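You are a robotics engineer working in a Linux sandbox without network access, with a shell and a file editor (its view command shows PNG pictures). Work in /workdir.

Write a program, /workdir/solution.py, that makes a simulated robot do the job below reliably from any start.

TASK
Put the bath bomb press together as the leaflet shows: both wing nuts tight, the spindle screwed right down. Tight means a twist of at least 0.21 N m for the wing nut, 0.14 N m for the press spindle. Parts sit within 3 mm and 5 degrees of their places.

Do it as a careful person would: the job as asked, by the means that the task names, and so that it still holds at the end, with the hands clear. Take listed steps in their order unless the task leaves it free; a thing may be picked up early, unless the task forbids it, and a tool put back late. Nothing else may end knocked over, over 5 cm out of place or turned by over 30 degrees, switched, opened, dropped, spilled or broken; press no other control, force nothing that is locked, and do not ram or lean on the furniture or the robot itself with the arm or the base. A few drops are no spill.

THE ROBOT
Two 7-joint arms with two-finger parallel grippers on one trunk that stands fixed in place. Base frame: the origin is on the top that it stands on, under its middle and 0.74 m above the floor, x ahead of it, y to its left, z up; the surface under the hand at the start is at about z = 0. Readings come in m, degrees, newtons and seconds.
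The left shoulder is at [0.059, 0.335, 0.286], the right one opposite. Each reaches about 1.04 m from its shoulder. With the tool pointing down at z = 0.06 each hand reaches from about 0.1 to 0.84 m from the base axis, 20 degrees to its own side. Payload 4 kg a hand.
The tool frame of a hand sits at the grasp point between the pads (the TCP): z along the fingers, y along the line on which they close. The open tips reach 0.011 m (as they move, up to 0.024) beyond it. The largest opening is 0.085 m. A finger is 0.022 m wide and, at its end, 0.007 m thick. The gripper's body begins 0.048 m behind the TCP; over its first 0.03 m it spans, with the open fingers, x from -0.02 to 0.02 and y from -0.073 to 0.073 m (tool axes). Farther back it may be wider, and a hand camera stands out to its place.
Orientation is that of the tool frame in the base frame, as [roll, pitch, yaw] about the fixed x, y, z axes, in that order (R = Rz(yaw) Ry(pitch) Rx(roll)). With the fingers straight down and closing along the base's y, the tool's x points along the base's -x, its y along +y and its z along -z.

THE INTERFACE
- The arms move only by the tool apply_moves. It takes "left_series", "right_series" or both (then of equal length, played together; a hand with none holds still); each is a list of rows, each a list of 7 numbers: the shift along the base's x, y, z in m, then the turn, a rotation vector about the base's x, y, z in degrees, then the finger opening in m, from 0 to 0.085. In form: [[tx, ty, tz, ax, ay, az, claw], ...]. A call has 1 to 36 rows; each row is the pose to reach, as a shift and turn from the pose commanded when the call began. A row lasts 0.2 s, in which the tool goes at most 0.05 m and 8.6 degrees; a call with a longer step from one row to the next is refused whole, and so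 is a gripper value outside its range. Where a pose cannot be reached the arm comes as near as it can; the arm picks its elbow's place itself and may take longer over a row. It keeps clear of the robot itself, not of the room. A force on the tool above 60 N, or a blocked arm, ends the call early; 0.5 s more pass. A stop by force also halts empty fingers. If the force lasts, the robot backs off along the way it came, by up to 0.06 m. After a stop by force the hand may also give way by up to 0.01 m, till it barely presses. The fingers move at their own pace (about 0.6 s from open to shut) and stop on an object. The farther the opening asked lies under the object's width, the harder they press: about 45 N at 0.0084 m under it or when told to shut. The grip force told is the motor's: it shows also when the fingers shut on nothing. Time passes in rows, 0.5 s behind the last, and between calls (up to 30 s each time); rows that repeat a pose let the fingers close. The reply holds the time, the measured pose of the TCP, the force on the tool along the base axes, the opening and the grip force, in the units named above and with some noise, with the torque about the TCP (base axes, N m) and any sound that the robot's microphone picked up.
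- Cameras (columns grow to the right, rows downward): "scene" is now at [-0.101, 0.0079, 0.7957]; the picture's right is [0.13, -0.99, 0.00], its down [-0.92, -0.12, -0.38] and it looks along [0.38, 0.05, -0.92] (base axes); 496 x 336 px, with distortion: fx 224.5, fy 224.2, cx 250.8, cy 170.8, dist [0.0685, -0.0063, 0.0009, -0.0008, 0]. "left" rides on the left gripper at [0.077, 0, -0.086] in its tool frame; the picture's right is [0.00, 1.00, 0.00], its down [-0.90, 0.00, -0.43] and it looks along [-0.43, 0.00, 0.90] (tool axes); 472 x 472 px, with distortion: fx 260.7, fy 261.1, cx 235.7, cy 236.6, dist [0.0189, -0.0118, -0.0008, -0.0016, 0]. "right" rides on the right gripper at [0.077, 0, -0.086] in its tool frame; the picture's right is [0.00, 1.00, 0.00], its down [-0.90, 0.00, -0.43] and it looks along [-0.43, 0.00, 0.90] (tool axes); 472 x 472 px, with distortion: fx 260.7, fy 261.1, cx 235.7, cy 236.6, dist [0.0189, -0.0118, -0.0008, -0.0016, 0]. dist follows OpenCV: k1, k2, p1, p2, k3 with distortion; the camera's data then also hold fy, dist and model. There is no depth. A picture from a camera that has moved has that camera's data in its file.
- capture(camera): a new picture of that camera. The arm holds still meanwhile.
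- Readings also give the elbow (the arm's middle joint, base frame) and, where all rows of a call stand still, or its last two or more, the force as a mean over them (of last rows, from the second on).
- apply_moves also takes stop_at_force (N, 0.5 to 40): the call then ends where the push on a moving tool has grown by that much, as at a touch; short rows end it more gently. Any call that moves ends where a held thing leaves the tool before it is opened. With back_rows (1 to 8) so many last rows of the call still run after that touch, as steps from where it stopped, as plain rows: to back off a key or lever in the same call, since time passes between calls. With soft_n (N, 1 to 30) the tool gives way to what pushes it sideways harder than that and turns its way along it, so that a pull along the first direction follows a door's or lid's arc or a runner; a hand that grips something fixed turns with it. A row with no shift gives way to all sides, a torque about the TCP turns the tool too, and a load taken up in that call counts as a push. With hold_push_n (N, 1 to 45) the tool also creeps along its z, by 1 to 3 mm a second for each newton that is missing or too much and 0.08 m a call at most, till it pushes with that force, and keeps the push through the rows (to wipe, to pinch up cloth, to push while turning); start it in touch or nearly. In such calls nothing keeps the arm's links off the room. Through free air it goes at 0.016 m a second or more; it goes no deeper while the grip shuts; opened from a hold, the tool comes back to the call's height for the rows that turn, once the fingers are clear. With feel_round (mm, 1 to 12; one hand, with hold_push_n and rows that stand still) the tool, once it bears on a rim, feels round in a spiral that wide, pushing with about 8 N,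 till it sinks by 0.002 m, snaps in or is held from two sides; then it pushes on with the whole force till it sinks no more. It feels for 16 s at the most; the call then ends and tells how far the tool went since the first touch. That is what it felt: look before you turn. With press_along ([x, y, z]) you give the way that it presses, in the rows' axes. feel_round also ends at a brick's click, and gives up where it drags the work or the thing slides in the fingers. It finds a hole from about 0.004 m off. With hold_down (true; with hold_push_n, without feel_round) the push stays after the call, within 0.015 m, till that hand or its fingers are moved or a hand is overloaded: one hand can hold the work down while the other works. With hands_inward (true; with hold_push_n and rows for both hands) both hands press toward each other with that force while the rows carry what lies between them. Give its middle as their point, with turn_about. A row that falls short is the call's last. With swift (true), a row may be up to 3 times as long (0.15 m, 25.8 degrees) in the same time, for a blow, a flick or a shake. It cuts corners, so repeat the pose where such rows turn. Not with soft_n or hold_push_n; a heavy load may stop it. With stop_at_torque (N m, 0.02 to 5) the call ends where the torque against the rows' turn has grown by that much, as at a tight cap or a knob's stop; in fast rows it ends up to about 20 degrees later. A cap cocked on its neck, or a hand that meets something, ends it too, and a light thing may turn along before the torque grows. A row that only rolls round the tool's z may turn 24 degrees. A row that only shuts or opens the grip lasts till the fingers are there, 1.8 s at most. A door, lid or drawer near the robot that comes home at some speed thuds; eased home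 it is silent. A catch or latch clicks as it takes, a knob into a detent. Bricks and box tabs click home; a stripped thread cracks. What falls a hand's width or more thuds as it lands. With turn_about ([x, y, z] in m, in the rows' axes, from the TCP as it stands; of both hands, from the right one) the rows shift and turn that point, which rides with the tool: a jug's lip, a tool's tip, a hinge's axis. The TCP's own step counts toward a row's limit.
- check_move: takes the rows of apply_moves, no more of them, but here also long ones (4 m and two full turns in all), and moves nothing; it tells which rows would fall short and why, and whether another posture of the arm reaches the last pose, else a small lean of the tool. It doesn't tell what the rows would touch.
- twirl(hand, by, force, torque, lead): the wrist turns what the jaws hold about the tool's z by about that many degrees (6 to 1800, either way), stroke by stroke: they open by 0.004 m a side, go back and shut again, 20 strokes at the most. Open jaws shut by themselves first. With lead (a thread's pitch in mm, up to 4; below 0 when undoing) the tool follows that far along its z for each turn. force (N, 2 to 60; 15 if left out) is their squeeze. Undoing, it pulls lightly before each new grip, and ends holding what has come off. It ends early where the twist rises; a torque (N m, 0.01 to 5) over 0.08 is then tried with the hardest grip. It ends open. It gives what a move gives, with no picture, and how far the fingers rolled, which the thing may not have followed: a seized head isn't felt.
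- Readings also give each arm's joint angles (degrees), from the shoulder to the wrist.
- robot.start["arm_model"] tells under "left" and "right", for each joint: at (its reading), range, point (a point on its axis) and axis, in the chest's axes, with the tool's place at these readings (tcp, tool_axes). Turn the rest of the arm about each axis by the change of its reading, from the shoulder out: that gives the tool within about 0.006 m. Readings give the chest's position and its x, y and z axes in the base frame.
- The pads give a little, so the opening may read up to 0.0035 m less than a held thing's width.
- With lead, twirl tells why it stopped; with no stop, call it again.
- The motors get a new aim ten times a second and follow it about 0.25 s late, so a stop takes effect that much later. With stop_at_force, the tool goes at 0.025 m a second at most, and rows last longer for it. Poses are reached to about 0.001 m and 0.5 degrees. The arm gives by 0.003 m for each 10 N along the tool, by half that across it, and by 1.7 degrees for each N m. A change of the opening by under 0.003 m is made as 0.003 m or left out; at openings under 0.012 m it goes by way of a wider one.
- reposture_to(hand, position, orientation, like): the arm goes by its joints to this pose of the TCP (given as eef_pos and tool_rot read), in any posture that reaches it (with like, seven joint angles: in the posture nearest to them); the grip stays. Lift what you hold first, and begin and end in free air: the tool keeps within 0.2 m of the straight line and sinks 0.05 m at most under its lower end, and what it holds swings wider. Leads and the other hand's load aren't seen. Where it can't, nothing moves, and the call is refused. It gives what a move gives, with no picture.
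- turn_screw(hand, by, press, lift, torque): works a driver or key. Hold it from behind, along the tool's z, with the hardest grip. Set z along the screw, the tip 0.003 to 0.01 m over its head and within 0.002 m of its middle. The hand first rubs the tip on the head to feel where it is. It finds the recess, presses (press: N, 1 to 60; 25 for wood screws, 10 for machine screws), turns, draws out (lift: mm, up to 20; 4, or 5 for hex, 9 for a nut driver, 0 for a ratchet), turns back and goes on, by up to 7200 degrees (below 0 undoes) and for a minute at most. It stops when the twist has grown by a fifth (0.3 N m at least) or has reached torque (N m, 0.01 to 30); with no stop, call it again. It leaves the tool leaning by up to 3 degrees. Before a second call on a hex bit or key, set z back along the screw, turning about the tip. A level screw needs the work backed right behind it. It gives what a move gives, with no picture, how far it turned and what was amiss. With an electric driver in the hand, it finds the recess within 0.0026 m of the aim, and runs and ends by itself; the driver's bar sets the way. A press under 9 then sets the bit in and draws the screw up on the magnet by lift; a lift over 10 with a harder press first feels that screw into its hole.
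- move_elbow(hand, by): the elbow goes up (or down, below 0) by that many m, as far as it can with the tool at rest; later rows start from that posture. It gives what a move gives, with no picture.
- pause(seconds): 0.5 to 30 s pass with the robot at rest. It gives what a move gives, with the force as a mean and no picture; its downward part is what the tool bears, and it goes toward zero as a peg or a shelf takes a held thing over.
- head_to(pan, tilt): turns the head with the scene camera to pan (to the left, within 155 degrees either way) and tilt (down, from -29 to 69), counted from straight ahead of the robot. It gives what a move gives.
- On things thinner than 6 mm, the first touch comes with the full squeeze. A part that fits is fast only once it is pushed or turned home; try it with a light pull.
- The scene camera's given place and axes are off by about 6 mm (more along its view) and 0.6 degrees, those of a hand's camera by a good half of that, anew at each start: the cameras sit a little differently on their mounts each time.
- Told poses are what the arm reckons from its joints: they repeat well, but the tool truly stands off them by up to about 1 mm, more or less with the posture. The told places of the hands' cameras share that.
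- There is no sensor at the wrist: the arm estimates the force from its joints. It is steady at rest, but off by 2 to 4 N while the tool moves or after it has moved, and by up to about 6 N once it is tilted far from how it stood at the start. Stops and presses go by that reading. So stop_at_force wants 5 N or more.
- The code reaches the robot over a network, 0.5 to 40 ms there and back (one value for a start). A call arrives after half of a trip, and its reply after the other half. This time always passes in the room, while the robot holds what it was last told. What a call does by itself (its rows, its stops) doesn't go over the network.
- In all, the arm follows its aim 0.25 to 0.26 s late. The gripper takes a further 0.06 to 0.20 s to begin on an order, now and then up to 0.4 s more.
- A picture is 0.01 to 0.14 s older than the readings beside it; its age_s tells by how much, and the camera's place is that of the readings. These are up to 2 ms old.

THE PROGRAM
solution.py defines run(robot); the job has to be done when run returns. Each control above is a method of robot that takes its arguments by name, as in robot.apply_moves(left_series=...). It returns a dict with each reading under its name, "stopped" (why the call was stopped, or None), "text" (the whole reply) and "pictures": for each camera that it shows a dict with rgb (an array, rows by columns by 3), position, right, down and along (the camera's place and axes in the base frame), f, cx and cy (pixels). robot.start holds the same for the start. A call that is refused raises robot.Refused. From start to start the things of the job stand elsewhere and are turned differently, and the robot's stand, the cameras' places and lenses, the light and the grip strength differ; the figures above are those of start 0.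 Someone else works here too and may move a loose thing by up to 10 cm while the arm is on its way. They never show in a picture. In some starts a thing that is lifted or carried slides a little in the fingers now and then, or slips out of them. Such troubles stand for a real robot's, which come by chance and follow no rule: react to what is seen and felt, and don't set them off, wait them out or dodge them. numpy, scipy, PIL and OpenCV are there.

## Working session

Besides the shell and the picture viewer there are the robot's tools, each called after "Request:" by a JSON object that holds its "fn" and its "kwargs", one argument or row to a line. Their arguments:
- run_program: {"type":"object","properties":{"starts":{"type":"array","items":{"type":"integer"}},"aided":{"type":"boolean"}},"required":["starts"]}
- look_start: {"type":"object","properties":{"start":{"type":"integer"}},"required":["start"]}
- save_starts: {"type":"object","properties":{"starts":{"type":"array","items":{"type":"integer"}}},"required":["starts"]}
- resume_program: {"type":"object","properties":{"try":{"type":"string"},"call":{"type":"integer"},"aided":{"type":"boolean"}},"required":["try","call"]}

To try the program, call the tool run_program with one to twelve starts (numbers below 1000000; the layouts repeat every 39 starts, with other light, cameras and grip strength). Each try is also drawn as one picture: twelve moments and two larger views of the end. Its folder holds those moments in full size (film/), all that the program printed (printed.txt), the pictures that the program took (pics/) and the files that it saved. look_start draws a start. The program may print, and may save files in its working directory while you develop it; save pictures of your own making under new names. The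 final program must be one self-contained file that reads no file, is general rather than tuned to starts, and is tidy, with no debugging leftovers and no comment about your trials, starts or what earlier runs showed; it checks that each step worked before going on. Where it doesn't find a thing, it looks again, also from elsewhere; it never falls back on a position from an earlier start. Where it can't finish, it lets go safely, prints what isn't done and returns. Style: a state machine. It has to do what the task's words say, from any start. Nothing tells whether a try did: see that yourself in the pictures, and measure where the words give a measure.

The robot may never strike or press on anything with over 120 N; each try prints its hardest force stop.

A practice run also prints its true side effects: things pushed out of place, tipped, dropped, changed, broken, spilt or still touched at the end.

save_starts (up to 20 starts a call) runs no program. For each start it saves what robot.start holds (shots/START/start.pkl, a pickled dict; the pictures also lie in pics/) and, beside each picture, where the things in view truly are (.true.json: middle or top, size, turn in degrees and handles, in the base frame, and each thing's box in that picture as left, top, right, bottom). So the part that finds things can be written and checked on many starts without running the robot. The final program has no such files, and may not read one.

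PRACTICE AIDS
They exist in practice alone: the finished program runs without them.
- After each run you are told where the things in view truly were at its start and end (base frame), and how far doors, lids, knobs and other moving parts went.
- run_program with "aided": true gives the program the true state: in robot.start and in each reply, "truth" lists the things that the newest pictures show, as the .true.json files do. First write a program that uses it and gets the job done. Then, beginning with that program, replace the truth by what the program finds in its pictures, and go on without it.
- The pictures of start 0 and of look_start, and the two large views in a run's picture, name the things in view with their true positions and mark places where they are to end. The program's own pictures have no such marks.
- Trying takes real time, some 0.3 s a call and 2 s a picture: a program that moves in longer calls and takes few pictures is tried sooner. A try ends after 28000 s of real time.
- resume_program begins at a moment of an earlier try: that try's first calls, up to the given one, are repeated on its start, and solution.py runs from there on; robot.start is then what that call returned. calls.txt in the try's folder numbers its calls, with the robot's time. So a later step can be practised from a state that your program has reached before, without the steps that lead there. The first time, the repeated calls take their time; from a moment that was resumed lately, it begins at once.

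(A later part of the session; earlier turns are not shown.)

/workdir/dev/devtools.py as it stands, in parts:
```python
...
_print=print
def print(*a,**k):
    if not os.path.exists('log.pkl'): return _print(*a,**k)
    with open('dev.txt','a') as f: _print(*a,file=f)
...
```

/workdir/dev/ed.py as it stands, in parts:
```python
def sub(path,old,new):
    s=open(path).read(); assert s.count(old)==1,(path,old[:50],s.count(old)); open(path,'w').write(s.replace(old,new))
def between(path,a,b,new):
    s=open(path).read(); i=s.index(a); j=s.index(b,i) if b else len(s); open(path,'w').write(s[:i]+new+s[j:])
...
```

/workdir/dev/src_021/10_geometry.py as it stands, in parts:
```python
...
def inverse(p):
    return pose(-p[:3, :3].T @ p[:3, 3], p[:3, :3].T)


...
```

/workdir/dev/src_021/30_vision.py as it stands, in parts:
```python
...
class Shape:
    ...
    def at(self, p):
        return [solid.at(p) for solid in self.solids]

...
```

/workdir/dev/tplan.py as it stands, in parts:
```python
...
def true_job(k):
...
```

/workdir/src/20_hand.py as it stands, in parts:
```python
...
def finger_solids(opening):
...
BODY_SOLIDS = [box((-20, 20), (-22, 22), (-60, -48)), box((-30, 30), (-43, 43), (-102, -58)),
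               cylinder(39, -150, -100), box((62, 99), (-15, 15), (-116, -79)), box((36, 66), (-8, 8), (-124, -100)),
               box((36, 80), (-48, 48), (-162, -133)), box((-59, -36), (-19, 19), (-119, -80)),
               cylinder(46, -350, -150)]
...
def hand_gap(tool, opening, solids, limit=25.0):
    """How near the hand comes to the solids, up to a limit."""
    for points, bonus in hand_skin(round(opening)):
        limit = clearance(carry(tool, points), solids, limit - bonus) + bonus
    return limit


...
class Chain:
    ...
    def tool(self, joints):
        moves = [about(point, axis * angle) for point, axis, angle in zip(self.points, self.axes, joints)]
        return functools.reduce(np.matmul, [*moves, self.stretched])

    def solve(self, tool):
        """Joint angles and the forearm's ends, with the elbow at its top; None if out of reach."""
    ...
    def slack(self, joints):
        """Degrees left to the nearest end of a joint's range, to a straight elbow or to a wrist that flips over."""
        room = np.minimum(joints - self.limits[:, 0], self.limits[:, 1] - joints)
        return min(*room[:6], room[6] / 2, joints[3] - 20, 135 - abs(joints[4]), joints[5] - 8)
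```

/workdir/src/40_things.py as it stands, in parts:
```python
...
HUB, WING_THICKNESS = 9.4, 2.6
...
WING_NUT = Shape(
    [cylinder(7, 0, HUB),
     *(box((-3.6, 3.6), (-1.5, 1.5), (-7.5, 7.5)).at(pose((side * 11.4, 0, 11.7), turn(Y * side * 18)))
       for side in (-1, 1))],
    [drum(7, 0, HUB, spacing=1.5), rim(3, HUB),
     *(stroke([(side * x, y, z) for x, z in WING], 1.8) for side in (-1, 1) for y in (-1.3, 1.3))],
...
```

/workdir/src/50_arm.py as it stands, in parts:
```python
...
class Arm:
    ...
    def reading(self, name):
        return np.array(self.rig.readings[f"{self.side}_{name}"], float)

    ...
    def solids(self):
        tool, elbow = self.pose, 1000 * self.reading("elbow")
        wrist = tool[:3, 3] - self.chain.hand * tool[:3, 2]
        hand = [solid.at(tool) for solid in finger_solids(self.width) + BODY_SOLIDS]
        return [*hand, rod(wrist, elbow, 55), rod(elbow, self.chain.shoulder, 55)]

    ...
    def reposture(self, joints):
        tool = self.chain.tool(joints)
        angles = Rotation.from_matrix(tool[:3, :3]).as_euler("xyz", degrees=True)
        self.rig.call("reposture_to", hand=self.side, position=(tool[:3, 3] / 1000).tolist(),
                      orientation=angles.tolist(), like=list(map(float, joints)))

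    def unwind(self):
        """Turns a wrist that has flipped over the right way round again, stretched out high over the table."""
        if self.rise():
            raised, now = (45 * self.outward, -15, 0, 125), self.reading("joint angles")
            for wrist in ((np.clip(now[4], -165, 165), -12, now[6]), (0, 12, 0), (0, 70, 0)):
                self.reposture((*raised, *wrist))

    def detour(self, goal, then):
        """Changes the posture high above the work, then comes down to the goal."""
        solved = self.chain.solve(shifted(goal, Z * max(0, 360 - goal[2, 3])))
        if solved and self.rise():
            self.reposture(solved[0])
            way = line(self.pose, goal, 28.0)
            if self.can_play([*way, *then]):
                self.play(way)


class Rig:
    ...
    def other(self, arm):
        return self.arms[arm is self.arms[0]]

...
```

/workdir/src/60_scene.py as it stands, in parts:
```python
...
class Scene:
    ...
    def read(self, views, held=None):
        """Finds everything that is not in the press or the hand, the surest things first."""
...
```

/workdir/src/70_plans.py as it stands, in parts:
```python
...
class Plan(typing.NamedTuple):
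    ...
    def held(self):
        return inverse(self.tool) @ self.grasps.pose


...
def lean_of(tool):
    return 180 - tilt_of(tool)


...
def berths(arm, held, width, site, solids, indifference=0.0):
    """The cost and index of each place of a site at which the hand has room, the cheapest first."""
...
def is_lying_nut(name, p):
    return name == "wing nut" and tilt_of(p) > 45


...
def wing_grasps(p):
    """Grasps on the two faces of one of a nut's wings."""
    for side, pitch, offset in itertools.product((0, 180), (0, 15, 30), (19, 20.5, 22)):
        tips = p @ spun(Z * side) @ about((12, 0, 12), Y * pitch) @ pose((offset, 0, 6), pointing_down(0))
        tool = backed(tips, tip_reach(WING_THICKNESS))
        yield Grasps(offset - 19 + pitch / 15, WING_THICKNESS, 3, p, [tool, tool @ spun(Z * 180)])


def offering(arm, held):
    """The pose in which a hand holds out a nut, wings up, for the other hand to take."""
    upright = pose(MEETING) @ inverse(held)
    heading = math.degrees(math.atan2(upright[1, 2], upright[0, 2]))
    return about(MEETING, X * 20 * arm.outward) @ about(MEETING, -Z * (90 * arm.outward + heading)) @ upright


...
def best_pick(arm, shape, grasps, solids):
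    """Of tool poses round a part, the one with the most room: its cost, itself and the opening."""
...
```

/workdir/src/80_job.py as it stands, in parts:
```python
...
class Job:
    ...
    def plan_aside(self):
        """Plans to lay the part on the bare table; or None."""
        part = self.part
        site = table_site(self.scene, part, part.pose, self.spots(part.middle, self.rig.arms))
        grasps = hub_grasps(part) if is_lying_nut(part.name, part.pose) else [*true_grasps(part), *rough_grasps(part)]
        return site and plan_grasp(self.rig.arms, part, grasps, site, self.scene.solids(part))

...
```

```bash
cd /workdir; cat src/80_job.py
```

```text
# ---------------------------------------------------------------- the job, as a state machine

# How far a fit may stray: a part that sits firm in the hand, one that has slid, one in the press.
STEADY = (1.0, 0.3, 1.5, 0.4, 1.0, 0.4)
SLID = (4.0, 0.5, 4.0, 0.6, 6.0, 1.5)
IN_PRESS = (1.5, 1.5, 1.5, 1.0, 1.0, 3.0)

# Where a hand looks down from, for the left side: x, y and yaw. Each new survey takes the next round.
ROUNDS = (((330, 410, 50), (360, 250, 0), (330, 90, -50), (300, 50, -140)),
          ((380, 470, 110), (390, 300, 60), (370, 140, 100), (340, -20, 20), (280, 120, -90)),
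          ((330, 520, -20), (350, 340, -70), (380, 190, -120), (260, 60, -170), (250, -60, -60)))

MOST_STATES = 120  # for one step of the leaflet
TWIST_ERROR = 0.13  # N m by which the arm may misjudge a twist


class Job:
    """Each state is a method that returns the next state."""

    def __init__(self, robot):
        self.rig, self.scene = Rig(robot), Scene()
        self.step = self.states = self.surveys = self.misses = 0
        self.arm = self.part = self.plan = self.held = self.place = None
        self.base_lost = self.room_made = False
        self.merit, self.trouble = 0.0, "it took too many tries"

    def run(self):
        state = self.survey
        while state:
            self.states += 1
            if self.states > MOST_STATES and self.held is None:
                state = self.finish
            try:
                state = self.enter(state)
            except Setback as setback:
                self.note("SETBACK", setback)
                self.trouble = str(setback)
                state = self.recover if state != self.finish else None

    def enter(self, state):
        return state()

    def note(self, *words):
        pass

    # -- moving and looking

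    def obstacles(self, arm, without=None):
        return self.scene.solids(without) + self.rig.other(arm).solids

    def use(self, arm):
        """Makes an arm the working one and takes the other out of its way."""
        other = self.rig.other(arm)
        if apart(other.pose, other.home)[0] > 20:
            other.travel(other.home, self.obstacles(other))
        self.arm = arm

    def go(self, goal, then=()):
        load = None if self.held is None else carry(self.held, self.part.shape.skin)
        self.arm.travel(goal, self.obstacles(self.arm), then, load)

    def look(self, poses):
        views = []
        for p in poses:
            self.go(p)
            views.append(self.view())
        return views

    def view(self):
        """A view from the working hand; what it holds is measured anew in it."""
        view = self.arm.view()
        if self.held is not None:
            self.check_grip()
            self.measure_held(view)
            view.blinds += self.part.shape.at(self.arm.pose @ self.held)
        return view

    @property
    def holding(self):
        return self.held is not None and self.arm.width > self.arm.opening + min(2.5, self.plan.grasps.width / 3)

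    def check_grip(self):
        if not self.holding:
            raise Setback(f"the {self.part.name} is not in the fingers")

    def measure_held(self, view):
        """Finds the held part in the hand, also where it has slid or swung."""
        shape, views = self.part.shape, [view.moved(inverse(self.arm.pose))]
        steady = fit(shape, self.held, views, STEADY, (4, 3, 2, 1.5, 1.5))
        down, pads = -self.arm.pose[2, :3] * [1, 0, 1], Z * (tip_reach(self.arm.width) - 8)
        slid = max((fit(shape, shifted(about(pads, Y * swing) @ self.held, down * slide), views, SLID, (6, 4, 2.5, 1.5))
                    for slide in (0, 4, 8, 13) for swing in (0, 9, -9, 20, -20)), key=lambda found: found.support)
        found = slid if slid.support > (1.1 if self.misses else 1.35) * steady.support + 0.03 else steady
        self.note("held", found.support, self.held, found.pose, views)
        if found.support > 0.3 * (1 - self.states / MOST_STATES):
            self.held = found.pose
        elif self.plan.site.anchor is not self.scene.table:
            raise Setback(f"the {self.part.name} does not lie in the fingers as it should")

    def measure_base(self, views):
        scene = self.scene
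        found = fit(BASE, scene.base.pose, views, (3, 3, 1.5, 0.15, 0.15, 1.5), (6, 4, 2.5, 1.5, 1.5),
                    scene.screens(scene.base))
        self.note("base", found.support, scene.base.pose, found.pose, views)
        if found.support < 0.3:
            self.base_lost = True
            raise Setback("the base is not where it was")
        scene.put_base(found.pose)

    def measure_site(self, views, place):
        """Where the views put a place of the site, lined up with what guides the part there."""
        scene, site = self.scene, self.plan.site
        if site.anchor is scene.bar_board:
            found = fit(BLOCK_FACE, site.anchor.pose, views, (3, 3, 1.5, 0.3, 0.3, 1), CLOSE)
            self.note("block", found.support, site.anchor.pose, found.pose, views)
            site.anchor.pose = found.pose
        elif site.anchor is scene.base:
            self.measure_base(views)
        place = site.anchor.pose @ place
        if site.in_press and self.part.kind.guide:
            guide = scene.part(self.part.kind.guide)
            found = fit(guide.shape, guide.pose, views, (1, 1, 0.5, 0.3, 0.3, 0.3), (2.5, 1.5, 1.5), scene.screens(guide))
            self.note("guide", found.support, guide.pose, found.pose, views)
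            guide.pose = found.pose
            top = carry(guide.pose, Z * guide.shape.skin[:, 2].max())
            place[:2, 3] += (top - carry(place, Z * site.depth))[:2]
        return place

    # -- planning

    @property
    def seat(self):
        """Where the part of this step belongs."""
        name, x = STEPS[self.step]
        return self.scene.base.pose @ pose((x, 0, KINDS[name].seat))

    def on_thread(self, part):
        x, y, z = (inverse(self.seat) @ part.pose)[:3, 3]
        thread = part.kind.thread
        return bool(thread) and math.hypot(x, y) < 3 and -5 < z < thread.start - part.kind.seat + 1 and tilt_of(part.pose) < 8

    def spots(self, near, arms):
        return [spot for arm in arms for spot in free_spots(self.scene, self.part, near, arm)]

    def berth(self, without=None):
        """The best place of the planned site for the part as it lies in the hand."""
        site = self.plan.site
        for _, index in berths(self.arm, self.held, self.plan.grasps.width, site, self.obstacles(self.arm, without)):
            return site.places[index]
        raise Setback(f"there is no way to set the {self.part.name} down")

    def plan_onward(self, part):
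        """Plans to take a part to the press, or a lying spindle to its block; or None."""
        if is_lying_nut(part.name, part.pose):
            return None
        scene, solids, grasps = self.scene, self.scene.solids(self.part), list(true_grasps(part))
        if self.on_thread(part):
            return plan_grasp(self.rig.arms, part, grasps, thread_site(part), solids)
        plan = plan_grasp(self.rig.arms, part, grasps, press_site(scene, part.kind, STEPS[self.step][1]), solids)
        if plan is None and part.name == "spindle" and 20 < tilt_of(part.pose) < 160 and scene.bar_board.pose is not None:
            return plan_grasp(self.rig.arms, part, grasps, block_site(scene), solids)
        return plan

    def plan_aside(self):
        """Plans to lay the part on the bare table; or None."""
        part = self.part
        site = table_site(self.scene, part, part.pose, self.spots(part.middle, self.rig.arms))
        grasps = hub_grasps(part) if is_lying_nut(part.name, part.pose) else [*true_grasps(part), *rough_grasps(part)]
        return site and plan_grasp(self.rig.arms, part, grasps, site, self.scene.solids(part))

    def plan_ahead(self):
        """Plans the part's next move; a stop on the way is put where the part can go onward from."""
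        plan = self.plan_onward(self.part) or self.plan_aside()
        if plan and not plan.site.in_press:
            site, laid = plan.site, copy.copy(self.part)
            places = berths(plan.arm, plan.held, plan.grasps.width, site, self.scene.solids(self.part), 2.0)
            for _, index in itertools.islice(places, 60):
                laid.pose = laid.come_to_rest(site.anchor.pose @ site.places[index])
                if self.plan_onward(laid):
                    return plan._replace(site=site._replace(costs=site.costs - 30 * (np.arange(len(site.places)) == index)))
        return plan

    # -- states

    def survey(self):
        """Looks over the table from above with both hands."""
        rig, views = self.rig, []
        skyline = [box((-1000, 2000), (-1500, 1500), (-100, 285)), *TRUNK]
        for arm in sorted(rig.arms, key=lambda arm: -arm.outward * arm.pose[1, 3]):
            arm.move(shifted(arm.pose, Z * max(0.0, 330 - arm.pose[2, 3])), 40)
            if arm is not self.arm or self.held is None:
                arm.opening = FULL_OPENING
            arm.travel(arm.home, skyline + rig.other(arm).solids)
        stations = ROUNDS[self.surveys % len(ROUNDS)]
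        self.surveys += 1
        for arm in rig.arms:
            if arm.opening == FULL_OPENING:
                snaps = []
                for x, y, yaw in stations:
                    arm.travel(pose((x, 20 + arm.outward * y, 330), pointing_down(arm.outward * yaw)),
                               skyline + rig.other(arm).solids)
                    snaps.append(arm.snap())
                arm.travel(arm.home, skyline + rig.other(arm).solids)
                if arm.mount is None:
                    arm.calibrate(snaps)
                views += map(arm.view, snaps)
        self.scene.read(views, self.part if self.held is not None else None)
        self.base_lost = False
        return self.choose if self.held is None else self.carry

    def choose(self):
        """Picks the part for the leaflet's next step."""
        if self.step == len(STEPS):
            return self.finish
        name = STEPS[self.step][0]
        loose = [part for part in self.scene.parts if part.name == name and not part.in_press and part.pose is not None]
        if not loose or self.scene.base.pose is None:
            raise Setback(f"the {'base' if loose else name} is not in sight")
        self.part = min(loose, key=lambda part: (not self.on_thread(part), tilt_of(part.pose)))
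        return self.locate if self.room_made else self.make_room

    def make_room(self):
        """Draws the base a few cm away from the robot, if it has to."""
        drag = plan_drag(self.rig.arms, self.scene)
        if drag is None:
            self.room_made = True
            return self.locate
        arm, start, end = drag
        self.use(arm)
        arm.opening = 30.0
        self.go(backed(start, 60), [start, end])
        if arm.feel(start, 5, 8) > 3:
            raise Setback("the hand met something on its way to the base")
        self.room_made = True
        arm.set_opening(0)
        arm.feel(end, 4, 25)
        arm.set_opening(30)
        arm.move(backed(arm.pose, 60), 10)
        return self.survey

    def locate(self):
        """Looks at the part closely from several sides and plans how to take it."""
        part, before, views, found = self.part, self.part.middle, [], None
        plan = self.plan_onward(part)
        arms = sorted(self.rig.arms, key=lambda arm: (plan and arm is not plan.arm, abs(arm.home[1, 3] - before[1])))
        self.merit = 0.0
        for arm in arms * 2:
            if self.merit > 0.33 or len(views) > 3:
                break
            self.use(arm)
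            arm.opening = max(arm.opening, 60)
            views += self.look(itertools.islice(lookouts(arm, before, self.obstacles(arm, part)), 2))
            if len(views) > 1:
                self.merit, found = self.scene.find_near(part, views)
                self.note("seen", self.merit, part.pose, found, views)
        if self.merit < 0.2:
            raise Setback(f"the {part.name} is not where it was")
        part.pose = found
        if np.linalg.norm(part.middle - before) > 25:
            return self.locate
        self.plan = self.plan_onward(part) if self.on_thread(part) else self.plan_ahead()
        if self.plan is None and self.on_thread(part):
            raise Setback(f"there is no way to turn the {part.name}")
        return self.approach if self.plan else self.nudge

    def nudge(self):
        """Shoves a part away from what keeps the fingers from it."""
        part = self.part
        push = plan_push(self.rig.arms, part, self.scene.solids(part))
        if push is None:
            raise Setback(f"there is no way to take the {part.name}")
        arm, start, end = push
        self.use(arm)
        arm.opening = 0.0
        self.go(shifted(start, 45 * Z), [start, end])
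        arm.set_opening(0)
        if arm.feel(start, 5, 7) > 3:
            raise Setback(f"the hand met something beside the {part.name}")
        arm.feel(end, 3, 10)
        part.pose = shifted(part.pose, (arm.pose - start)[:3, 3] * [0.85, 0.85, 0])
        arm.move(shifted(arm.pose, unit((start - end)[:3, 3]) * 3), 3)
        arm.move(shifted(arm.pose, 45 * Z), 10)
        return self.locate

    def approach(self):
        """Stands off the part with open fingers and takes a last look at it."""
        part, plan = self.part, self.plan
        self.use(plan.arm)
        plan.arm.opening = plan.opening
        self.go(backed(plan.tool, STANDOFF), [plan.tool])
        view = self.view()
        merit, p = self.scene.judge(part, plan.grasps.pose, [view], (2, 2, 0.2, 0.1, 0.1, 0.3), (3, 2, 1.5))
        self.note("seen", merit, plan.grasps.pose, p, [view])
        if merit < 0.35 * self.merit:
            return self.locate
        shift = (p - plan.grasps.pose)[:3, 3] * [1, 1, 0]
        part.pose = shifted(plan.grasps.pose, shift)
        self.plan = plan._replace(tool=shifted(plan.tool, shift), grasps=plan.grasps._replace(pose=part.pose))
        return self.grasp

    def grasp(self):
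        part, plan, arm = self.part, self.plan, self.arm
        width = plan.grasps.width
        arm.move(backed(plan.tool, 40), 12)
        if arm.feel(backed(plan.tool, 3), 5, 8) > 3:
            raise Setback(f"the hand met something on its way to the {part.name}")
        arm.feel(plan.tool, 3, 8)
        held = shifted(plan.held, ((inverse(arm.pose) @ part.pose) - plan.held)[:3, 3] * [1, 0, 1])
        self.note("at", (arm.pose - plan.tool)[:3, 3])
        arm.set_opening(width - 10)
        self.note("gripped", arm.width, arm.reading("grasp_force"), arm.reading("force"))
        if not -6 < arm.width - width < 3:
            arm.set_opening(plan.opening)
            arm.move(backed(arm.pose, 30), 8)
            return self.locate
        self.held, self.misses = held, 0
        if plan.site.anchor is part:
            self.place = part.pose @ self.berth(part)
            return self.screw
        part.pose = None
        arm.move(shifted(arm.pose, Z * (38 if part.name in ("spring", "spindle") else 18)), 6)
        self.check_grip()
        return self.hand_over if is_lying_nut(part.name, plan.grasps.pose) else self.carry

    def hand_over(self):
        """Passes a nut that lay on its side to the other hand, which can stand it up."""
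        giver, taker, part = self.arm, self.rig.other(self.arm), self.part
        self.look([offering(giver, self.held)])
        p, solids = giver.pose @ self.held, self.obstacles(taker)
        plan = plan_grasp([taker], part, wing_grasps(p), Site(self.scene.table, [p]), solids)
        site = table_site(self.scene, part, pose(p[:3, 3]), self.spots(p[:3, 3], [taker]))
        if plan is None or site is None:
            raise Setback(f"there is no way to stand the {part.name} up")
        self.note("taking", plan.cost, plan.held[:3, 3], plan.opening)
        taker.opening = plan.opening
        taker.travel(backed(plan.tool, 50), solids, [plan.tool])
        if taker.feel(plan.tool, 4, 8) < 3:
            taker.set_opening(plan.grasps.width - 10)
        self.note("taken", taker.width, (taker.pose - plan.tool)[:3, 3], taker.reading("force"))
        if not 1 < taker.width < plan.grasps.width + 2:
            taker.set_opening(plan.opening)
            taker.move(backed(taker.pose, 50), 8)
            raise Setback(f"the other hand did not get hold of the {part.name}")
        self.arm, self.held, self.plan = taker, inverse(taker.pose) @ p, plan._replace(site=site)
        giver.set_opening(HUB + 10)
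        giver.move(backed(giver.pose, 50), 8)
        return self.carry

    def carry(self):
        """Brings the part over its site and measures both."""
        arm, site, views = self.arm, self.plan.site, []
        self.use(arm)
        solids = self.obstacles(arm)
        place = self.berth()
        above = shifted(site.anchor.pose @ place, Z * (site.depth + 14))
        if site.anchor is not self.scene.table:
            views += self.look([vantage(arm, shifted(above @ inverse(self.held), 20 * Z), above[:3, 3] - 14 * Z,
                                        arm.width, solids, carry(self.held, self.part.shape.skin))])
        self.go(above @ inverse(self.held), [shifted(above @ inverse(self.held), -Z * (site.depth + 14))])
        self.place = self.measure_site([*views, self.view()], place)
        return self.insert

    def insert(self):
        """Lowers the part into its place, feeling round for the way in where it sticks."""
        arm, site, up = self.arm, self.plan.site, self.plan.site.anchor.pose[:3, 2]
        seat = self.place @ inverse(self.held)
        hover = shifted(seat, up * (site.depth + 3))
        arm.move(hover, 8)
        if site.depth:
            arm.settle(hover)
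        beyond = (0 if self.part.kind.drop else 2.5) if site.depth else 5
        rows = line(arm.pose, shifted(seat, up * max(site.depth - 6, 0)), 1.5)
        for attempt in range(3):
            self.check_grip()
            arm.play(rows + line(rows[-1], shifted(seat, -up * beyond), 4.0), stop_at_force=11 if site.depth else 6)
            short = (arm.pose - seat)[2, 3]
            self.note("inserted", short, (arm.pose - seat)[:2, 3], arm.reading("force"))
            self.check_grip()
            if short < (3.2 if site.anchor is not self.scene.table else 8):
                return self.screw if site.screwed else self.release
            if site.depth and attempt < 2:
                arm.play([arm.pose] * 2, hold_push_n=9, feel_round=3, press_along=(-up).tolist())
                self.note("felt", (arm.pose - seat)[:3, 3])
                if np.linalg.norm((arm.pose - seat)[:2, 3]) > 6:
                    break
            rows = [arm.pose]
        arm.move(shifted(arm.pose, up * (site.depth + 14 - (arm.pose - seat)[2, 3])), 6)
        raise Setback(f"the {self.part.name} did not go home")

    def screw(self):
        """Turns the part down its thread, stroke by stroke, until the twist says that it is tight."""
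        arm, part, thread = self.arm, self.part, self.part.kind.thread
        axis, lead, width = self.seat[:3, 2], thread.pitch / 360, self.plan.grasps.width
        start, part.pose, self.held = self.place @ inverse(self.held), self.place, None
        depth, turned = (part.pose - self.seat)[2, 3], 0.0

        def moved(angle, way):
            return pose(-axis * min(lead * way, depth + 0.5)) @ about(self.place[:3, 3], -axis * angle)

        def phase():
            return wrap(lean_and_yaw(start)[1] - lean_and_yaw(arm.pose)[1] - 90) + 90

        for _ in range(round(depth / lead / STROKE) + 16):
            begun = phase()
            pace = 8.0 if depth - lead * (turned + STROKE) > 1 else 0.5 + thread.heave * 0.75
            angles = np.linspace(begun, STROKE, 2 + int((STROKE - begun) / pace))[1:]
            if arm.play([moved(angle, turned + angle - begun) @ start for angle in angles], stop_at_torque=0.3):
                arm.play([arm.pose @ spun(Z * thread.heave * share) for share in (0.5, 1, 1, 1)])
            elif phase() < STROKE - 15:
                break
            turned, twist = turned + phase() - begun, arm.twist
            part.pose = moved(phase(), turned) @ self.place
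            self.note("stroke", phase() - begun, depth - lead * turned, arm.width, arm.reading("force"))
            arm.set_opening(thread.opening)
            self.note("twist", twist - arm.twist)
            if twist - arm.twist > thread.tight + TWIST_ERROR:
                part.pose = shifted(part.pose, Z * (self.seat - part.pose)[2, 3])
                arm.move(backed(arm.pose, 35), 8)
                return self.verify
            if phase() > STROKE - 15:
                back = [arm.pose @ spun(-Z * angle) for angle in np.linspace(0, STROKE, 10)[1:]]
                arm.play(back + line(back[-1], moved(phase() - STROKE, turned) @ start, 5))
            arm.set_opening(width - 10)
            if abs(arm.width - width) > 8:
                break
        self.trouble = f"the {part.name} does not get tight"
        arm.set_opening(thread.opening)
        arm.move(backed(arm.pose, 35), 8)
        return self.locate

    def release(self):
        arm, part, site = self.arm, self.part, self.plan.site
        part.pose = part.come_to_rest(self.place @ pose(-Z * part.kind.drop * site.in_press))
        arm.set_opening(self.plan.grasps.width + 10)
        self.held = None
        arm.move(backed(arm.pose, 35), 8)
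        return self.verify if site.in_press else self.locate

    def verify(self):
        """Sees that the part sits in its place."""
        arm, part, scene = self.arm, self.part, self.scene
        views = self.look(itertools.islice(lookouts(arm, part.middle, self.obstacles(arm, part)), 2))
        part.in_press = True
        self.measure_base(views)
        guesses = [part.pose]
        if part.kind.thread:
            guesses += [part.pose @ spun(Z * slip) for slip in range(15, part.kind.period, 15)]
        elif part.kind.drop:
            guesses += [shifted(part.pose, beside) for beside in circle(17, 0, 12)]
        merit, part.pose = scene.best(part, guesses, views, IN_PRESS, CLOSE[1:])
        self.note("seen", merit, self.seat, part.pose, views)
        x, y, z = part.middle - carry(self.seat, part.shape.middle)
        if merit < 0.2 or math.hypot(x, y) > 4 or abs(z) > (12 if part.kind.drop else 3) or tilt_of(part.pose) > 4:
            part.in_press, self.trouble = False, f"the {part.name} does not sit in its place"
            return self.locate
        self.step, self.states = self.step + 1, 0
        return self.choose

    def recover(self):
        """Gets clear after a setback: has another go with what is in the hand, or looks over the table again."""
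        arm, part = self.arm, self.part
        if self.holding:
            self.misses += 1
            site = table_site(self.scene, part, self.plan.grasps.pose, self.spots(arm.pose[:3, 3], [arm]))
            if self.misses > 5 or (self.misses > 2 and site is None):
                return self.lower
            if self.misses > 2:
                self.plan = self.plan._replace(site=site)
            return self.survey if self.base_lost else self.carry
        if self.held is not None:
            lost, self.held = arm.pose @ self.held, None
            arm.set_opening(self.plan.grasps.width + 10)
            if self.plan.site.in_press and not part.kind.thread and np.linalg.norm((lost - self.seat)[:2, 3]) < 4:
                part.pose = shifted(lost, (self.seat - lost)[:3, 3])
                return self.verify
        if arm is not None:
            arm.move(backed(arm.pose, 30), 8)
        return self.survey

    def lower(self):
        """As a last resort, sets the part down on whatever is under it."""
        arm, self.held = self.arm, None
        arm.feel(shifted(arm.pose, -Z * arm.pose[2, 3]), 5, 7)
        arm.set_opening(self.plan.grasps.width + 10)
        return self.recover

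    def finish(self):
        if self.step < len(STEPS):
            print(f"Not done ({self.trouble}):", ", ".join(name for name, _ in STEPS[self.step:]))
        for arm in self.rig.arms:
            if apart(arm.pose, arm.home)[0] > 20:
                arm.travel(arm.home, self.obstacles(arm))


def run(robot):
    Job(robot).run()
```

```bash
cd /workdir; cat dev/tplan.py dev/devtools.py dev/ed.py dev/build.py; cat /tmp/x.py
```

```text
# offline: plan every step of every layout from the true poses
exec(open('/workdir/dev/load.py').read())
class Fake:
    Refused=Exception
    def __init__(s,k): s.start=pickle.load(open(f'/workdir/shots/{k}/start.pkl','rb'))
SIGN=int(os.environ.get('SIGN',1))
def true_job(k):
    job=Job(Fake(k)); sc=job.scene; th=[]
    for f in glob.glob(f'/workdir/shots/{k}/pics/*.true.json'):
        for t in json.load(open(f))['things']:
            if not any(t['name']==u['name'] and np.allclose(t['centre'],u['centre'],atol=.003) for u in th): th.append(t)
    for a in job.rig.arms: a.mount=MOUNT0
    for x in [sc.base,sc.leaflet,sc.bar_board,sc.die_board,*sc.parts]:
        T=find(th,NAMES[x.name])
        if not T: continue
        t=T[0]; th.remove(t); R=turn(Z*t['yaw'])@turn(X*t['tilt']*SIGN)
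        p=pose(1000*np.array(t['centre'])-R@x.shape.middle,R)
        if x.name=='wing nut' and t['tilt']>60:
            best=None
            for roll in (0,8,-8,15,-15,19,-19):
                q=p@spun(Z*roll); g=height_over(carry(q,x.shape.skin),sc.floors())
                if best is None or (best[0]<-1.2 and g>best[0]): best=(g,q)
            p=shifted(best[1],-Z*best[0])
        else:
            low=carry(p,x.shape.skin)[:,2].min(); p[2,3]+=(8 if t['foot_top_z'][0]>.0015 and t['foot_top_z'][0]<.01 else max(0,round(1000*t['foot_top_z'][0])))-low
        x.pose=x.squared(p) if isinstance(x,Part) else p
    return job
def play(job,steps):
    o=''; job.room_made=True; d=plan_drag(job.rig.arms,job.scene)
    if d: sh=(d[2]-d[1])[:3,3]; o+=f' drag {d[0].side} {sh.round()}'; job.scene.base.pose=shifted(job.scene.base.pose,sh)
    for job.step in steps:
        try: job.choose()
        except Setback: o+=' ?'; job.part=next(p for p in job.scene.parts if p.name==STEPS[job.step][0] and not p.in_press)
        for rep in range(5 if job.part.pose is not None else 0):
            p=job.plan_ahead()
            if p is None:
                q=plan_push(job.rig.arms,job.part,job.scene.solids(job.part)); o+=f' {job.part.name[:4]}:'+('push' if q else 'NONE')
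                if not q: break
                job.part.pose=shifted(job.part.pose,.85*(q[2]-q[1])[:3,3]); continue
            i=next(berths(p.arm,p.held,p.grasps.width,p.site,job.scene.solids(job.part)))[1]; place=p.site.anchor.pose@p.site.places[i]
            if p.cost>12 or lean_of(p.tool)>20 or not p.site.in_press: o+=f' {job.part.name[:4]}:{p.arm.side[0]}{p.cost:.0f}/w{p.grasps.width:.0f}/{lean_of(p.tool):.0f}>{lean_of(place@inverse(p.held)):.0f}'+('' if p.site.in_press else p.site.anchor.name[:3])
            if p.site.in_press: break
            if is_lying_nut(job.part.name,job.part.pose):
                g=p.arm; t=job.rig.other(g); tool=offering(g,p.held); q=tool@p.held; hand=[s.at(tool) for s in finger_solids(HUB)+BODY_SOLIDS]; sol=job.scene.solids(job.part)
                p2=plan_grasp([t],job.part,wing_grasps(q),Site(job.scene.table,[q]),sol+hand); site=table_site(job.scene,job.part,pose(q[:3,3]),job.spots(q[:3,3],[t]))
                o+=f' H(sl{g.slack([tool],sol):.0f} gap{hand_gap(tool,HUB,sol,99):.0f} '+(f'c{p2.cost:.0f} x{p2.held[0,3]:.0f})' if p2 and site else 'NONE)')
                if p2 and site: place=site.places[next(berths(t,p2.held,33,site,sol))[1]]
            job.part.pose=job.part.come_to_rest(place)
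        kind=job.part.kind; job.part.pose=job.seat; job.part.in_press=True
    return o
if __name__=='__main__':
  for k in map(int,sys.argv[1:]):
    job=true_job(k); t0=time.time(); _print(f'{k}:',play(job,range(len(STEPS))),f'{time.time()-t0:.0f}s',flush=True)
import pickle, time, os, sys, traceback
np.set_printoptions(precision=2,suppress=True,linewidth=200)
_print=print
def print(*a,**k):
    if not os.path.exists('log.pkl'): return _print(*a,**k)
    with open('dev.txt','a') as f: _print(*a,file=f)
NAMES={'base':'press base','leaflet':'leaflet','bar board':'bar and nut board','die board':'die and spring board','riser ring':'riser ring','lower die':'lower die','sleeve':'mould sleeve','upper die':'upper die','spring':'return spring','platen':'press platen','cross bar':'cross bar','wing nut':'wing nut','spindle':'press spindle'}
class Recorder:
    """dev only: streams every reply to log.pkl"""
    def __init__(s, robot, n=0):
        s.robot=robot; s.Refused=robot.Refused; s.n=n; s.start=robot.start; s.f=open('log.pkl','wb'); s.truth=robot.start.get('truth'); s.pics=[]
        pickle.dump(('start',{},s.start,n),s.f)
    def __getattr__(s,name):
        def f(**kw):
            s.n+=1
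            try: r=getattr(s.robot,name)(**kw)
            except s.Refused as e: r=str(e); print('    REFUSED',name,r[:200])
            pickle.dump((name,kw,r,s.n),s.f); s.f.flush()
            if isinstance(r,str): raise s.Refused(r)
            if name=='capture': s.truth=r.get('truth'); s.pics.append(s.n)
            elif name=='check_move':
                if 'short' in r['text']: print('    CHECK',s.n,r['text'][r['text'].find('(row'):][:130].replace('(1 is at the shoulder)',''))
            elif r.get('stopped') and 'as much as was asked' not in r['stopped']: print('    stop',s.n,str(r['stopped'])[:140])
            if 'sound' in r and r['sound']: print('    SOUND',s.n,r['sound'])
            if name=='reposture_to': print('    DETOUR')
            return r
        return f
VERBOSE_OFF=False
def find(truth,name): return [t for t in truth or [] if t['name']==name]
def devdraw(view,items,size=300,others=()):
    im=np.clip(view.rgb[:,:,::-1]*175,0,255).astype(np.uint8)
    pts=[view.project(sh.outline(p,view,others)[0]) for sh,p in items]
    a=np.concatenate(pts+[view.project(items[0][1][:3,3])[None]]); c=(a.min(0)+a.max(0))/2; crop=int(np.clip((a.max(0)-a.min(0)).max()*1.25,70,472))
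    x0,y0=np.clip(c-crop/2,0,view.size-crop).astype(int); S=size/crop
    im=cv2.resize(im[y0:y0+crop,x0:x0+crop],(size,size),interpolation=cv2.INTER_CUBIC)
    for k,q in enumerate(pts):
        for u in q: cv2.circle(im,tuple(np.round(((u-[x0,y0]+.5)*S-.5)*8).astype(int)),6,[(0,0,255),(0,255,0)][k%2],-1,cv2.LINE_AA,3)
    return im
class DevJob(Job):
    def enter(self,state):
        r=self.rig.robot; name=state.__name__
        print(f"[{r.n} t={self.rig.readings['time_s']:.0f} cpu={time.process_time():.0f}] {self.step} {name} {self.part.name if self.part else ''}",flush=True)
        self.checkpoint(name)
        if getattr(self,'until',None)==(self.step,name): return None
        nxt=state()
        if name=='survey':
            sc=self.scene
            print('   ',[(t.name[:6],None if t.pose is None else (*t.middle.round().astype(int).tolist(),round(tilt_of(t.pose)))) for t in [sc.leaflet,sc.base,sc.bar_board,sc.die_board,*sc.parts]])
        if name=='locate' and self.plan and nxt==self.approach:
            p=self.plan; print(f'    plan {p.arm.side} cost {p.cost:.1f} w {p.grasps.width:.0f} lean {lean_of(p.tool):.0f} yaw {lean_and_yaw(p.tool)[1]:.0f} to {p.site.anchor.name} {p.site.in_press}')
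        return nxt
    def checkpoint(self,name):
        r=self.rig.robot; self.rig.robot=None; rd=self.rig.readings; self.rig.readings={k:v for k,v in rd.items() if k!='pictures'}
        class P(pickle.Pickler):
            def persistent_id(s,o):
                if isinstance(o,(Shape,Kind)):
                    for k,v in globals().items():
                        if v is o: return k
                    for k,v in KINDS.items():
                        if v is o: return 'KINDS[%r]'%k
                if isinstance(o,type) and o.__module__==Job.__module__: return o.__name__
        os.makedirs('cp',exist_ok=True)
        try:
            with open(f'cp/{r.n:04d}_{self.step}_{name}.pkl','wb') as f: P(f).dump((name,self.__dict__))
        finally: self.rig.robot=r; self.rig.readings=rd
    def note(self,what,*w):
        if len(w)==4 and isinstance(w[3],list) and isinstance(w[3][0],View):
            merit,a,b,views=w; sh={'base':BASE,'block':BLOCK_FACE,'guide':what=='guide' and self.scene.part(self.part.kind.guide).shape}.get(what) or self.part.shape
            d=carry(b,sh.middle)-carry(a,sh.middle); o=f'    {what} {merit:.2f} moved {d} turned {turn_of(b[:3,:3]@a[:3,:3].T)}'
            if what=='seen':
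                T=find(self.rig.robot.truth,NAMES[self.part.name])
                if T: u=min(T,key=lambda u:np.linalg.norm(carry(b,sh.middle)-1000*np.array(u['centre']))); o+=f' | vs truth {carry(b,sh.middle)-1000*np.array(u["centre"])} tilt {tilt_of(b):.1f}/{u["tilt"]}'
            print(o)
            os.makedirs('fits',exist_ok=True); others=[] if what=='held' else [s for s in self.scene.standing({'base':self.scene.base,'block':self.scene.bar_board,'guide':what=='guide' and self.scene.part(self.part.kind.guide)}.get(what) or self.part)]
            cv2.imwrite(f'fits/{self.rig.robot.n:04d}_{what}.jpg',np.hstack([devdraw(v,[(sh,b)],others=others) for v in views]))
        else: print('   ',what,*[round(x,2) if isinstance(x,float) else x for x in w])
def load_checkpoint(path):
    class U(pickle.Unpickler):
        def persistent_load(s,k): return eval(k,globals())
    return U(open(path,'rb')).load()
def dev_job(robot,cls=None,resume=None):
    cls=cls or DevJob
    if not resume: job=cls(Recorder(robot)); return job,job.survey
    name,d=load_checkpoint(resume); job=cls.__new__(cls); job.__dict__.update(d)
    job.rig.robot=Recorder(robot,int(os.path.basename(resume)[:4]))
    if 'left_eef_pos' in robot.start: job.rig.readings=robot.start
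    return job,getattr(job,name)
def dev_loop(job,state):
    while state:
        job.states+=1
        if job.states>getattr(job,'most',MOST_STATES) and job.held is None: state=job.finish
        try: state=job.enter(state)
        except Setback as e: print('    SETBACK',e); job.trouble=str(e); state=job.recover if state!=job.finish else None
def run(robot):
    job,state=dev_job(robot); job.most=45; dev_loop(job,state)
def sub(path,old,new):
    s=open(path).read(); assert s.count(old)==1,(path,old[:50],s.count(old)); open(path,'w').write(s.replace(old,new))
def between(path,a,b,new):
    s=open(path).read(); i=s.index(a); j=s.index(b,i) if b else len(s); open(path,'w').write(s[:i]+new+s[j:])
J,P,K,S,A,V,T,G,H=['/workdir/src/'+f+'.py' for f in('80_job','70_plans','45_parts','60_scene','50_arm','30_vision','40_things','10_geometry','20_hand')]
import sys,glob
parts=[open(f).read() for f in sorted(glob.glob('/workdir/src/*.py'))]
src='\n\n'.join(parts)
if len(sys.argv)>1:
    src+='\n\n'+open('/workdir/dev/devtools.py').read()
    for f in sys.argv[1:]:
        src+='\n\n'+(open(f).read() if f.endswith('.py') else f)
open('/workdir/solution.py','w').write(src)
def run(robot):
    job,state=dev_job(robot,resume='/workdir/runs/021_start2/cp/0406_9_choose.pkl'); job.most=45; dev_loop(job,state)
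```

```bash
cd /workdir; cat > /tmp/a.py <<'E'
exec(open('/workdir/dev/tplan.py').read().split("if __name__")[0])
job=true_job(1)
for a in job.rig.arms:
    print(a.side,a.chain.signs)
    for j in [(45,-15,0,125,0,-12,0),(45,-15,0,125,0,12,0),(45,-15,0,125,0,40,0),(45,-15,0,105,0,50,0),(45,-10,0,100,0,-12,0),(45,-10,0,100,0,12,0),(45,-10,0,100,0,50,0)]:
        t=a.chain.tool(j); print(j,t[:3,3].round(),t[:3,2].round(2), a.chain.solve(t)[0].round())
E
python3 /tmp/a.py
```

```text
left [-1.  1.  1.  1.  1.  1.  1.]
(45, -15, 0, 125, 0, -12, 0) [408. -19. 542.] [ 0.7  -0.7  -0.14] [ 45. -15.   0. 125.  -2. -12.   2.]
(45, -15, 0, 125, 0, 12, 0) [377.  12. 421.] [ 0.6  -0.6  -0.53] [ 45. -15.   0. 125.   2.  12.  -2.]
(45, -15, 0, 125, 0, 40, 0) [300.  88. 317.] [ 0.35 -0.35 -0.87] [ 45. -15.   0. 125.   0.  40.  -1.]
(45, -15, 0, 105, 0, 50, 0) [345.  43. 455.] [ 0.45 -0.45 -0.77] [ 45. -15.   0. 105.   0.  50.  -0.]
(45, -10, 0, 100, 0, -12, 0) [444. -55. 764.] [ 0.69 -0.69  0.21] [ 45. -10.   0. 100.  -1. -12.   1.]
(45, -10, 0, 100, 0, 12, 0) [444. -55. 636.] [ 0.69 -0.69 -0.21] [ 45. -10.   0. 100.   1.  12.  -1.]
(45, -10, 0, 100, 0, 50, 0) [370.  18. 463.] [ 0.45 -0.45 -0.77] [ 45. -10.   0. 100.   0.  50.  -0.]
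right [ 1.  1. -1.  1. -1.  1. -1.]
(45, -15, 0, 125, 0, -12, 0) [408.  20. 542.] [ 0.7   0.7  -0.14] [ 45. -15.  -0. 125.  -2. -12.   2.]
(45, -15, 0, 125, 0, 12, 0) [376. -11. 421.] [ 0.6   0.6  -0.53] [ 45. -15.  -0. 125.   2.  12.  -2.]
(45, -15, 0, 125, 0, 40, 0) [300. -88. 317.] [ 0.35  0.35 -0.87] [ 45. -15.  -0. 125.   0.  40.  -1.]
(45, -15, 0, 105, 0, 50, 0) [345. -43. 455.] [ 0.45  0.45 -0.77] [ 45. -15.  -0. 105.   0.  50.  -1.]
(45, -10, 0, 100, 0, -12, 0) [444.  56. 765.] [0.69 0.69 0.21] [ 45. -10.  -0. 100.  -2. -12.   2.]
(45, -10, 0, 100, 0, 12, 0) [444.  56. 636.] [ 0.69  0.69 -0.21] [ 45. -10.  -0. 100.   2.  12.  -2.]
(45, -10, 0, 100, 0, 50, 0) [370. -18. 463.] [ 0.45  0.45 -0.77] [ 45. -10.  -0. 100.   0.  50.  -0.]
```

```bash
cd /workdir; cat > /tmp/e.py <<'E'
exec(open('/workdir/dev/ed.py').read())
between(A,"            raised, now = (45","    def detour","""            now = self.reading("joint angles")
            for lower in ((125, np.clip(now[4], -165, 165), -12, now[6]), (125, 0, 12, 0), (108, 0, 52, 0)):
                self.reposture((45, -15, 0, *lower))

""")
sub('/workdir/dev/tplan.py',"berths(t,p2.held,33,site,sol)","berths(t,p2.held,WING_THICKNESS,site,sol)")
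sub('/workdir/dev/tplan.py',"if p2 and site else 'NONE)')","if p2 and site else f'NONE p2={bool(p2)} site={bool(site)})')")
E
python3 /tmp/e.py; python3 dev/build.py; seq 0 5 | xargs -P2 -n1 python3 /workdir/dev/tplan.py 2>&1 | cut -c1-330 | tail -30
```

```text
Traceback (most recent call last):
  File "/workdir/dev/tplan.py", line 53, in <module>
    job=true_job(k); t0=time.time(); _print(f'{k}:',play(job,range(len(STEPS))),f'{time.time()-t0:.0f}s',flush=True)
                                                    ~~~~^^^^^^^^^^^^^^^^^^^^^^^
  File "/workdir/dev/tplan.py", line 47, in play
    if p2 and site: place=site.places[next(berths(t,p2.held,WING_THICKNESS,site,sol))[1]]
                                      ~~~~^^^^^^^^^^^^^^^^^^^^^^^^^^^^^^^^^^^^^^^^^^^
StopIteration
Traceback (most recent call last):
  File "/workdir/dev/tplan.py", line 53, in <module>
    job=true_job(k); t0=time.time(); _print(f'{k}:',play(job,range(len(STEPS))),f'{time.time()-t0:.0f}s',flush=True)
                                                    ~~~~^^^^^^^^^^^^^^^^^^^^^^^
  File "/workdir/dev/tplan.py", line 47, in play
    if p2 and site: place=site.places[next(berths(t,p2.held,WING_THICKNESS,site,sol))[1]]
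                                      ~~~~^^^^^^^^^^^^^^^^^^^^^^^^^^^^^^^^^^^^^^^^^^^
StopIteration
1:  lowe:r15/w48/12>12tab wing:r5/w9/0>3tab H(sl17 gap82 NONE p2=False site=True) wing:r3/w9/3>3tab H(sl17 gap82 NONE p2=False site=True) wing:r3/w9/3>3tab H(sl17 gap82 NONE p2=False site=True) wing:r3/w9/3>3tab H(sl17 gap82 NONE p2=False site=True) wing:r3/w9/3>3tab H(sl17 gap82 NONE p2=False site=True) wing:r20/w9/18>18tab H(s
4:  wing:r9/w9/0>3tab H(sl17 gap99 NONE p2=False site=True) wing:r4/w9/3>3tab H(sl17 gap99 NONE p2=False site=True) wing:r4/w9/3>3tab H(sl17 gap99 NONE p2=False site=True) wing:r4/w9/3>3tab H(sl17 gap99 NONE p2=False site=True) wing:r4/w9/3>3tab H(sl17 gap99 NONE p2=False site=True) wing:r9/w9/0>3tab H(sl17 gap95 NONE p2=False s
Traceback (most recent call last):
  File "/workdir/dev/tplan.py", line 53, in <module>
    job=true_job(k); t0=time.time(); _print(f'{k}:',play(job,range(len(STEPS))),f'{time.time()-t0:.0f}s',flush=True)
                                                    ~~~~^^^^^^^^^^^^^^^^^^^^^^^
  File "/workdir/dev/tplan.py", line 47, in play
    if p2 and site: place=site.places[next(berths(t,p2.held,WING_THICKNESS,site,sol))[1]]
                                      ~~~~^^^^^^^^^^^^^^^^^^^^^^^^^^^^^^^^^^^^^^^^^^^
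StopIteration
5:  rise:l30/w58/37>37tab uppe:l15/w18/15>15 wing:r4/w9/0>3tab H(sl17 gap88 NONE p2=False site=True) wing:r4/w9/3>3tab H(sl17 gap88 NONE p2=False site=True) wing:r4/w9/3>3tab H(sl17 gap88 NONE p2=False site=True) wing:r4/w9/3>3tab H(sl17 gap88 NONE p2=False site=True) wing:r4/w9/3>3tab H(sl17 gap88 NONE p2=False site=True) spin:
```

```bash
cd /workdir; cat > /tmp/a.py <<'E'
exec(open('/workdir/dev/tplan.py').read().split("if __name__")[0])
for k in (1,0):
    job=true_job(k); job.room_made=True
    nuts=[p for p in job.scene.parts if p.name=='wing nut' and is_lying_nut(p.name,p.pose)]
    job.part=nuts[0]; job.step=8
    p=job.plan_aside(); g=p.arm; t=job.rig.other(g)
    _print(k,g.side,p.held.round(1))
    tool=offering(g,p.held); q=tool@p.held; hand=[s.at(tool) for s in finger_solids(HUB)+BODY_SOLIDS]; sol=job.scene.solids(job.part)
    _print(q.round(2))
    for gr in wing_grasps(q):
        if gr.cost in (0,1,2,3,5):
          for tl in gr.tools:
            _print(gr.cost, (inverse(q)@tl)[:3,3].round(), 'lean',round(lean_of(tl)),'slack',round(t.slack([tl])),'gap',round(hand_gap(tl,2.6,hand),1),round(hand_gap(tl,8.1,hand),1),round(hand_gap(tl,18,hand),1),'own',round(hand_gap(tl,8.1,WING_NUT.at(q)),1), 'pick',best_pick(t,WING_NUT,gr._replace(tools=[tl]),sol+hand)[0])
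E
python3 /tmp/a.py
```

```text
1 right [[-1.   0.   0.   7. ]
 [-0.  -0.  -1.   4.7]
 [-0.  -1.   0.  26.7]
 [ 0.   0.   0.   1. ]]
[[ -1.    -0.     0.   390.  ]
 [  0.    -0.94   0.34  -0.  ]
 [ -0.     0.34   0.94 305.  ]
 [  0.     0.     0.     1.  ]]
0.0 [19. -0. 30.] lean 20 slack 9 gap -7.9 -8.6 -10.1 own 5.0 pick inf
0.0 [19. -0. 30.] lean 20 slack 48 gap -7.9 -8.6 -10.1 own 5.0 pick inf
3.0 [22.  0. 30.] lean 20 slack 9 gap -7.9 -8.6 -10.1 own 5.6 pick inf
3.0 [22.  0. 30.] lean 20 slack 47 gap -7.9 -8.6 -10.1 own 5.6 pick inf
1.0 [23.  0. 28.] lean 25 slack 17 gap -7.9 -8.4 -8.4 own 3.8 pick inf
1.0 [23.  0. 28.] lean 25 slack 37 gap -7.9 -8.4 -8.4 own 3.8 pick inf
2.0 [27.  0. 24.] lean 36 slack 26 gap -3.3 -3.3 -3.3 own 2.9 pick inf
2.0 [27.  0. 24.] lean 36 slack 26 gap -3.3 -3.3 -3.3 own 2.9 pick inf
5.0 [30.  0. 23.] lean 36 slack 25 gap -0.7 -0.7 -0.7 own 5.1 pick inf
5.0 [30.  0. 23.] lean 36 slack 25 gap -0.7 -0.7 -0.7 own 5.1 pick inf
0.0 [-19.   0.  30.] lean 20 slack 47 gap -7.9 -8.6 -10.1 own 5.0 pick inf
0.0 [-19.   0.  30.] lean 20 slack 7 gap -7.9 -8.6 -10.1 own 5.0 pick inf
3.0 [-22.   0.  30.] lean 20 slack 46 gap -7.9 -8.6 -10.1 own 5.6 pick inf
3.0 [-22.   0.  30.] lean 20 slack 7 gap -7.9 -8.6 -10.1 own 5.6 pick inf
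1.0 [-23.   0.  28.] lean 25 slack 29 gap -1.7 -1.7 -1.7 own 3.8 pick inf
1.0 [-23.   0.  28.] lean 25 slack 5 gap -1.7 -1.7 -1.7 own 3.8 pick inf
2.0 [-27.   0.  24.] lean 36 slack 12 gap 4.7 4.7 4.7 own 2.9 pick inf
2.0 [-27.   0.  24.] lean 36 slack 4 gap 4.7 4.7 4.7 own 2.9 pick inf
5.0 [-30.   0.  23.] lean 36 slack 11 gap 7.7 7.7 6.7 own 5.1 pick inf
5.0 [-30.   0.  23.] lean 36 slack 4 gap 7.7 7.7 6.7 own 5.1 pick inf
0 right [[-1.   0.   0.   7. ]
 [-0.  -0.  -1.   4.7]
 [ 0.  -1.   0.  26.7]
 [ 0.   0.   0.   1. ]]
[[ -1.    -0.     0.   390.  ]
 [  0.    -0.94   0.34   0.  ]
 [ -0.     0.34   0.94 305.  ]
 [  0.     0.     0.     1.  ]]
0.0 [19. -0. 30.] lean 20 slack 9 gap -7.9 -8.6 -10.1 own 5.0 pick inf
0.0 [19. -0. 30.] lean 20 slack 48 gap -7.9 -8.6 -10.1 own 5.0 pick inf
3.0 [22. -0. 30.] lean 20 slack 9 gap -7.9 -8.6 -10.1 own 5.6 pick inf
3.0 [22. -0. 30.] lean 20 slack 47 gap -7.9 -8.6 -10.1 own 5.6 pick inf
1.0 [23.  0. 28.] lean 25 slack 17 gap -7.9 -8.4 -8.4 own 3.8 pick inf
1.0 [23.  0. 28.] lean 25 slack 37 gap -7.9 -8.4 -8.4 own 3.8 pick inf
2.0 [27.  0. 24.] lean 36 slack 26 gap -3.3 -3.3 -3.3 own 2.9 pick inf
2.0 [27.  0. 24.] lean 36 slack 25 gap -3.3 -3.3 -3.3 own 2.9 pick inf
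5.0 [30. -0. 23.] lean 36 slack 25 gap -0.7 -0.7 -0.7 own 5.1 pick inf
5.0 [30. -0. 23.] lean 36 slack 25 gap -0.7 -0.7 -0.7 own 5.1 pick inf
0.0 [-19.  -0.  30.] lean 20 slack 47 gap -7.9 -8.6 -10.1 own 5.0 pick inf
0.0 [-19.  -0.  30.] lean 20 slack 7 gap -7.9 -8.6 -10.1 own 5.0 pick inf
3.0 [-22.  -0.  30.] lean 20 slack 46 gap -7.9 -8.6 -10.1 own 5.6 pick inf
3.0 [-22.  -0.  30.] lean 20 slack 7 gap -7.9 -8.6 -10.1 own 5.6 pick inf
1.0 [-23.   0.  28.] lean 25 slack 29 gap -1.7 -1.7 -1.7 own 3.8 pick inf
1.0 [-23.   0.  28.] lean 25 slack 5 gap -1.7 -1.7 -1.7 own 3.8 pick inf
2.0 [-27.   0.  24.] lean 36 slack 12 gap 4.7 4.7 4.7 own 2.9 pick inf
2.0 [-27.   0.  24.] lean 36 slack 4 gap 4.7 4.7 4.7 own 2.9 pick inf
5.0 [-30.   0.  23.] lean 36 slack 11 gap 7.7 7.7 6.7 own 5.1 pick inf
5.0 [-30.   0.  23.] lean 36 slack 4 gap 7.7 7.7 6.7 own 5.1 pick inf
```

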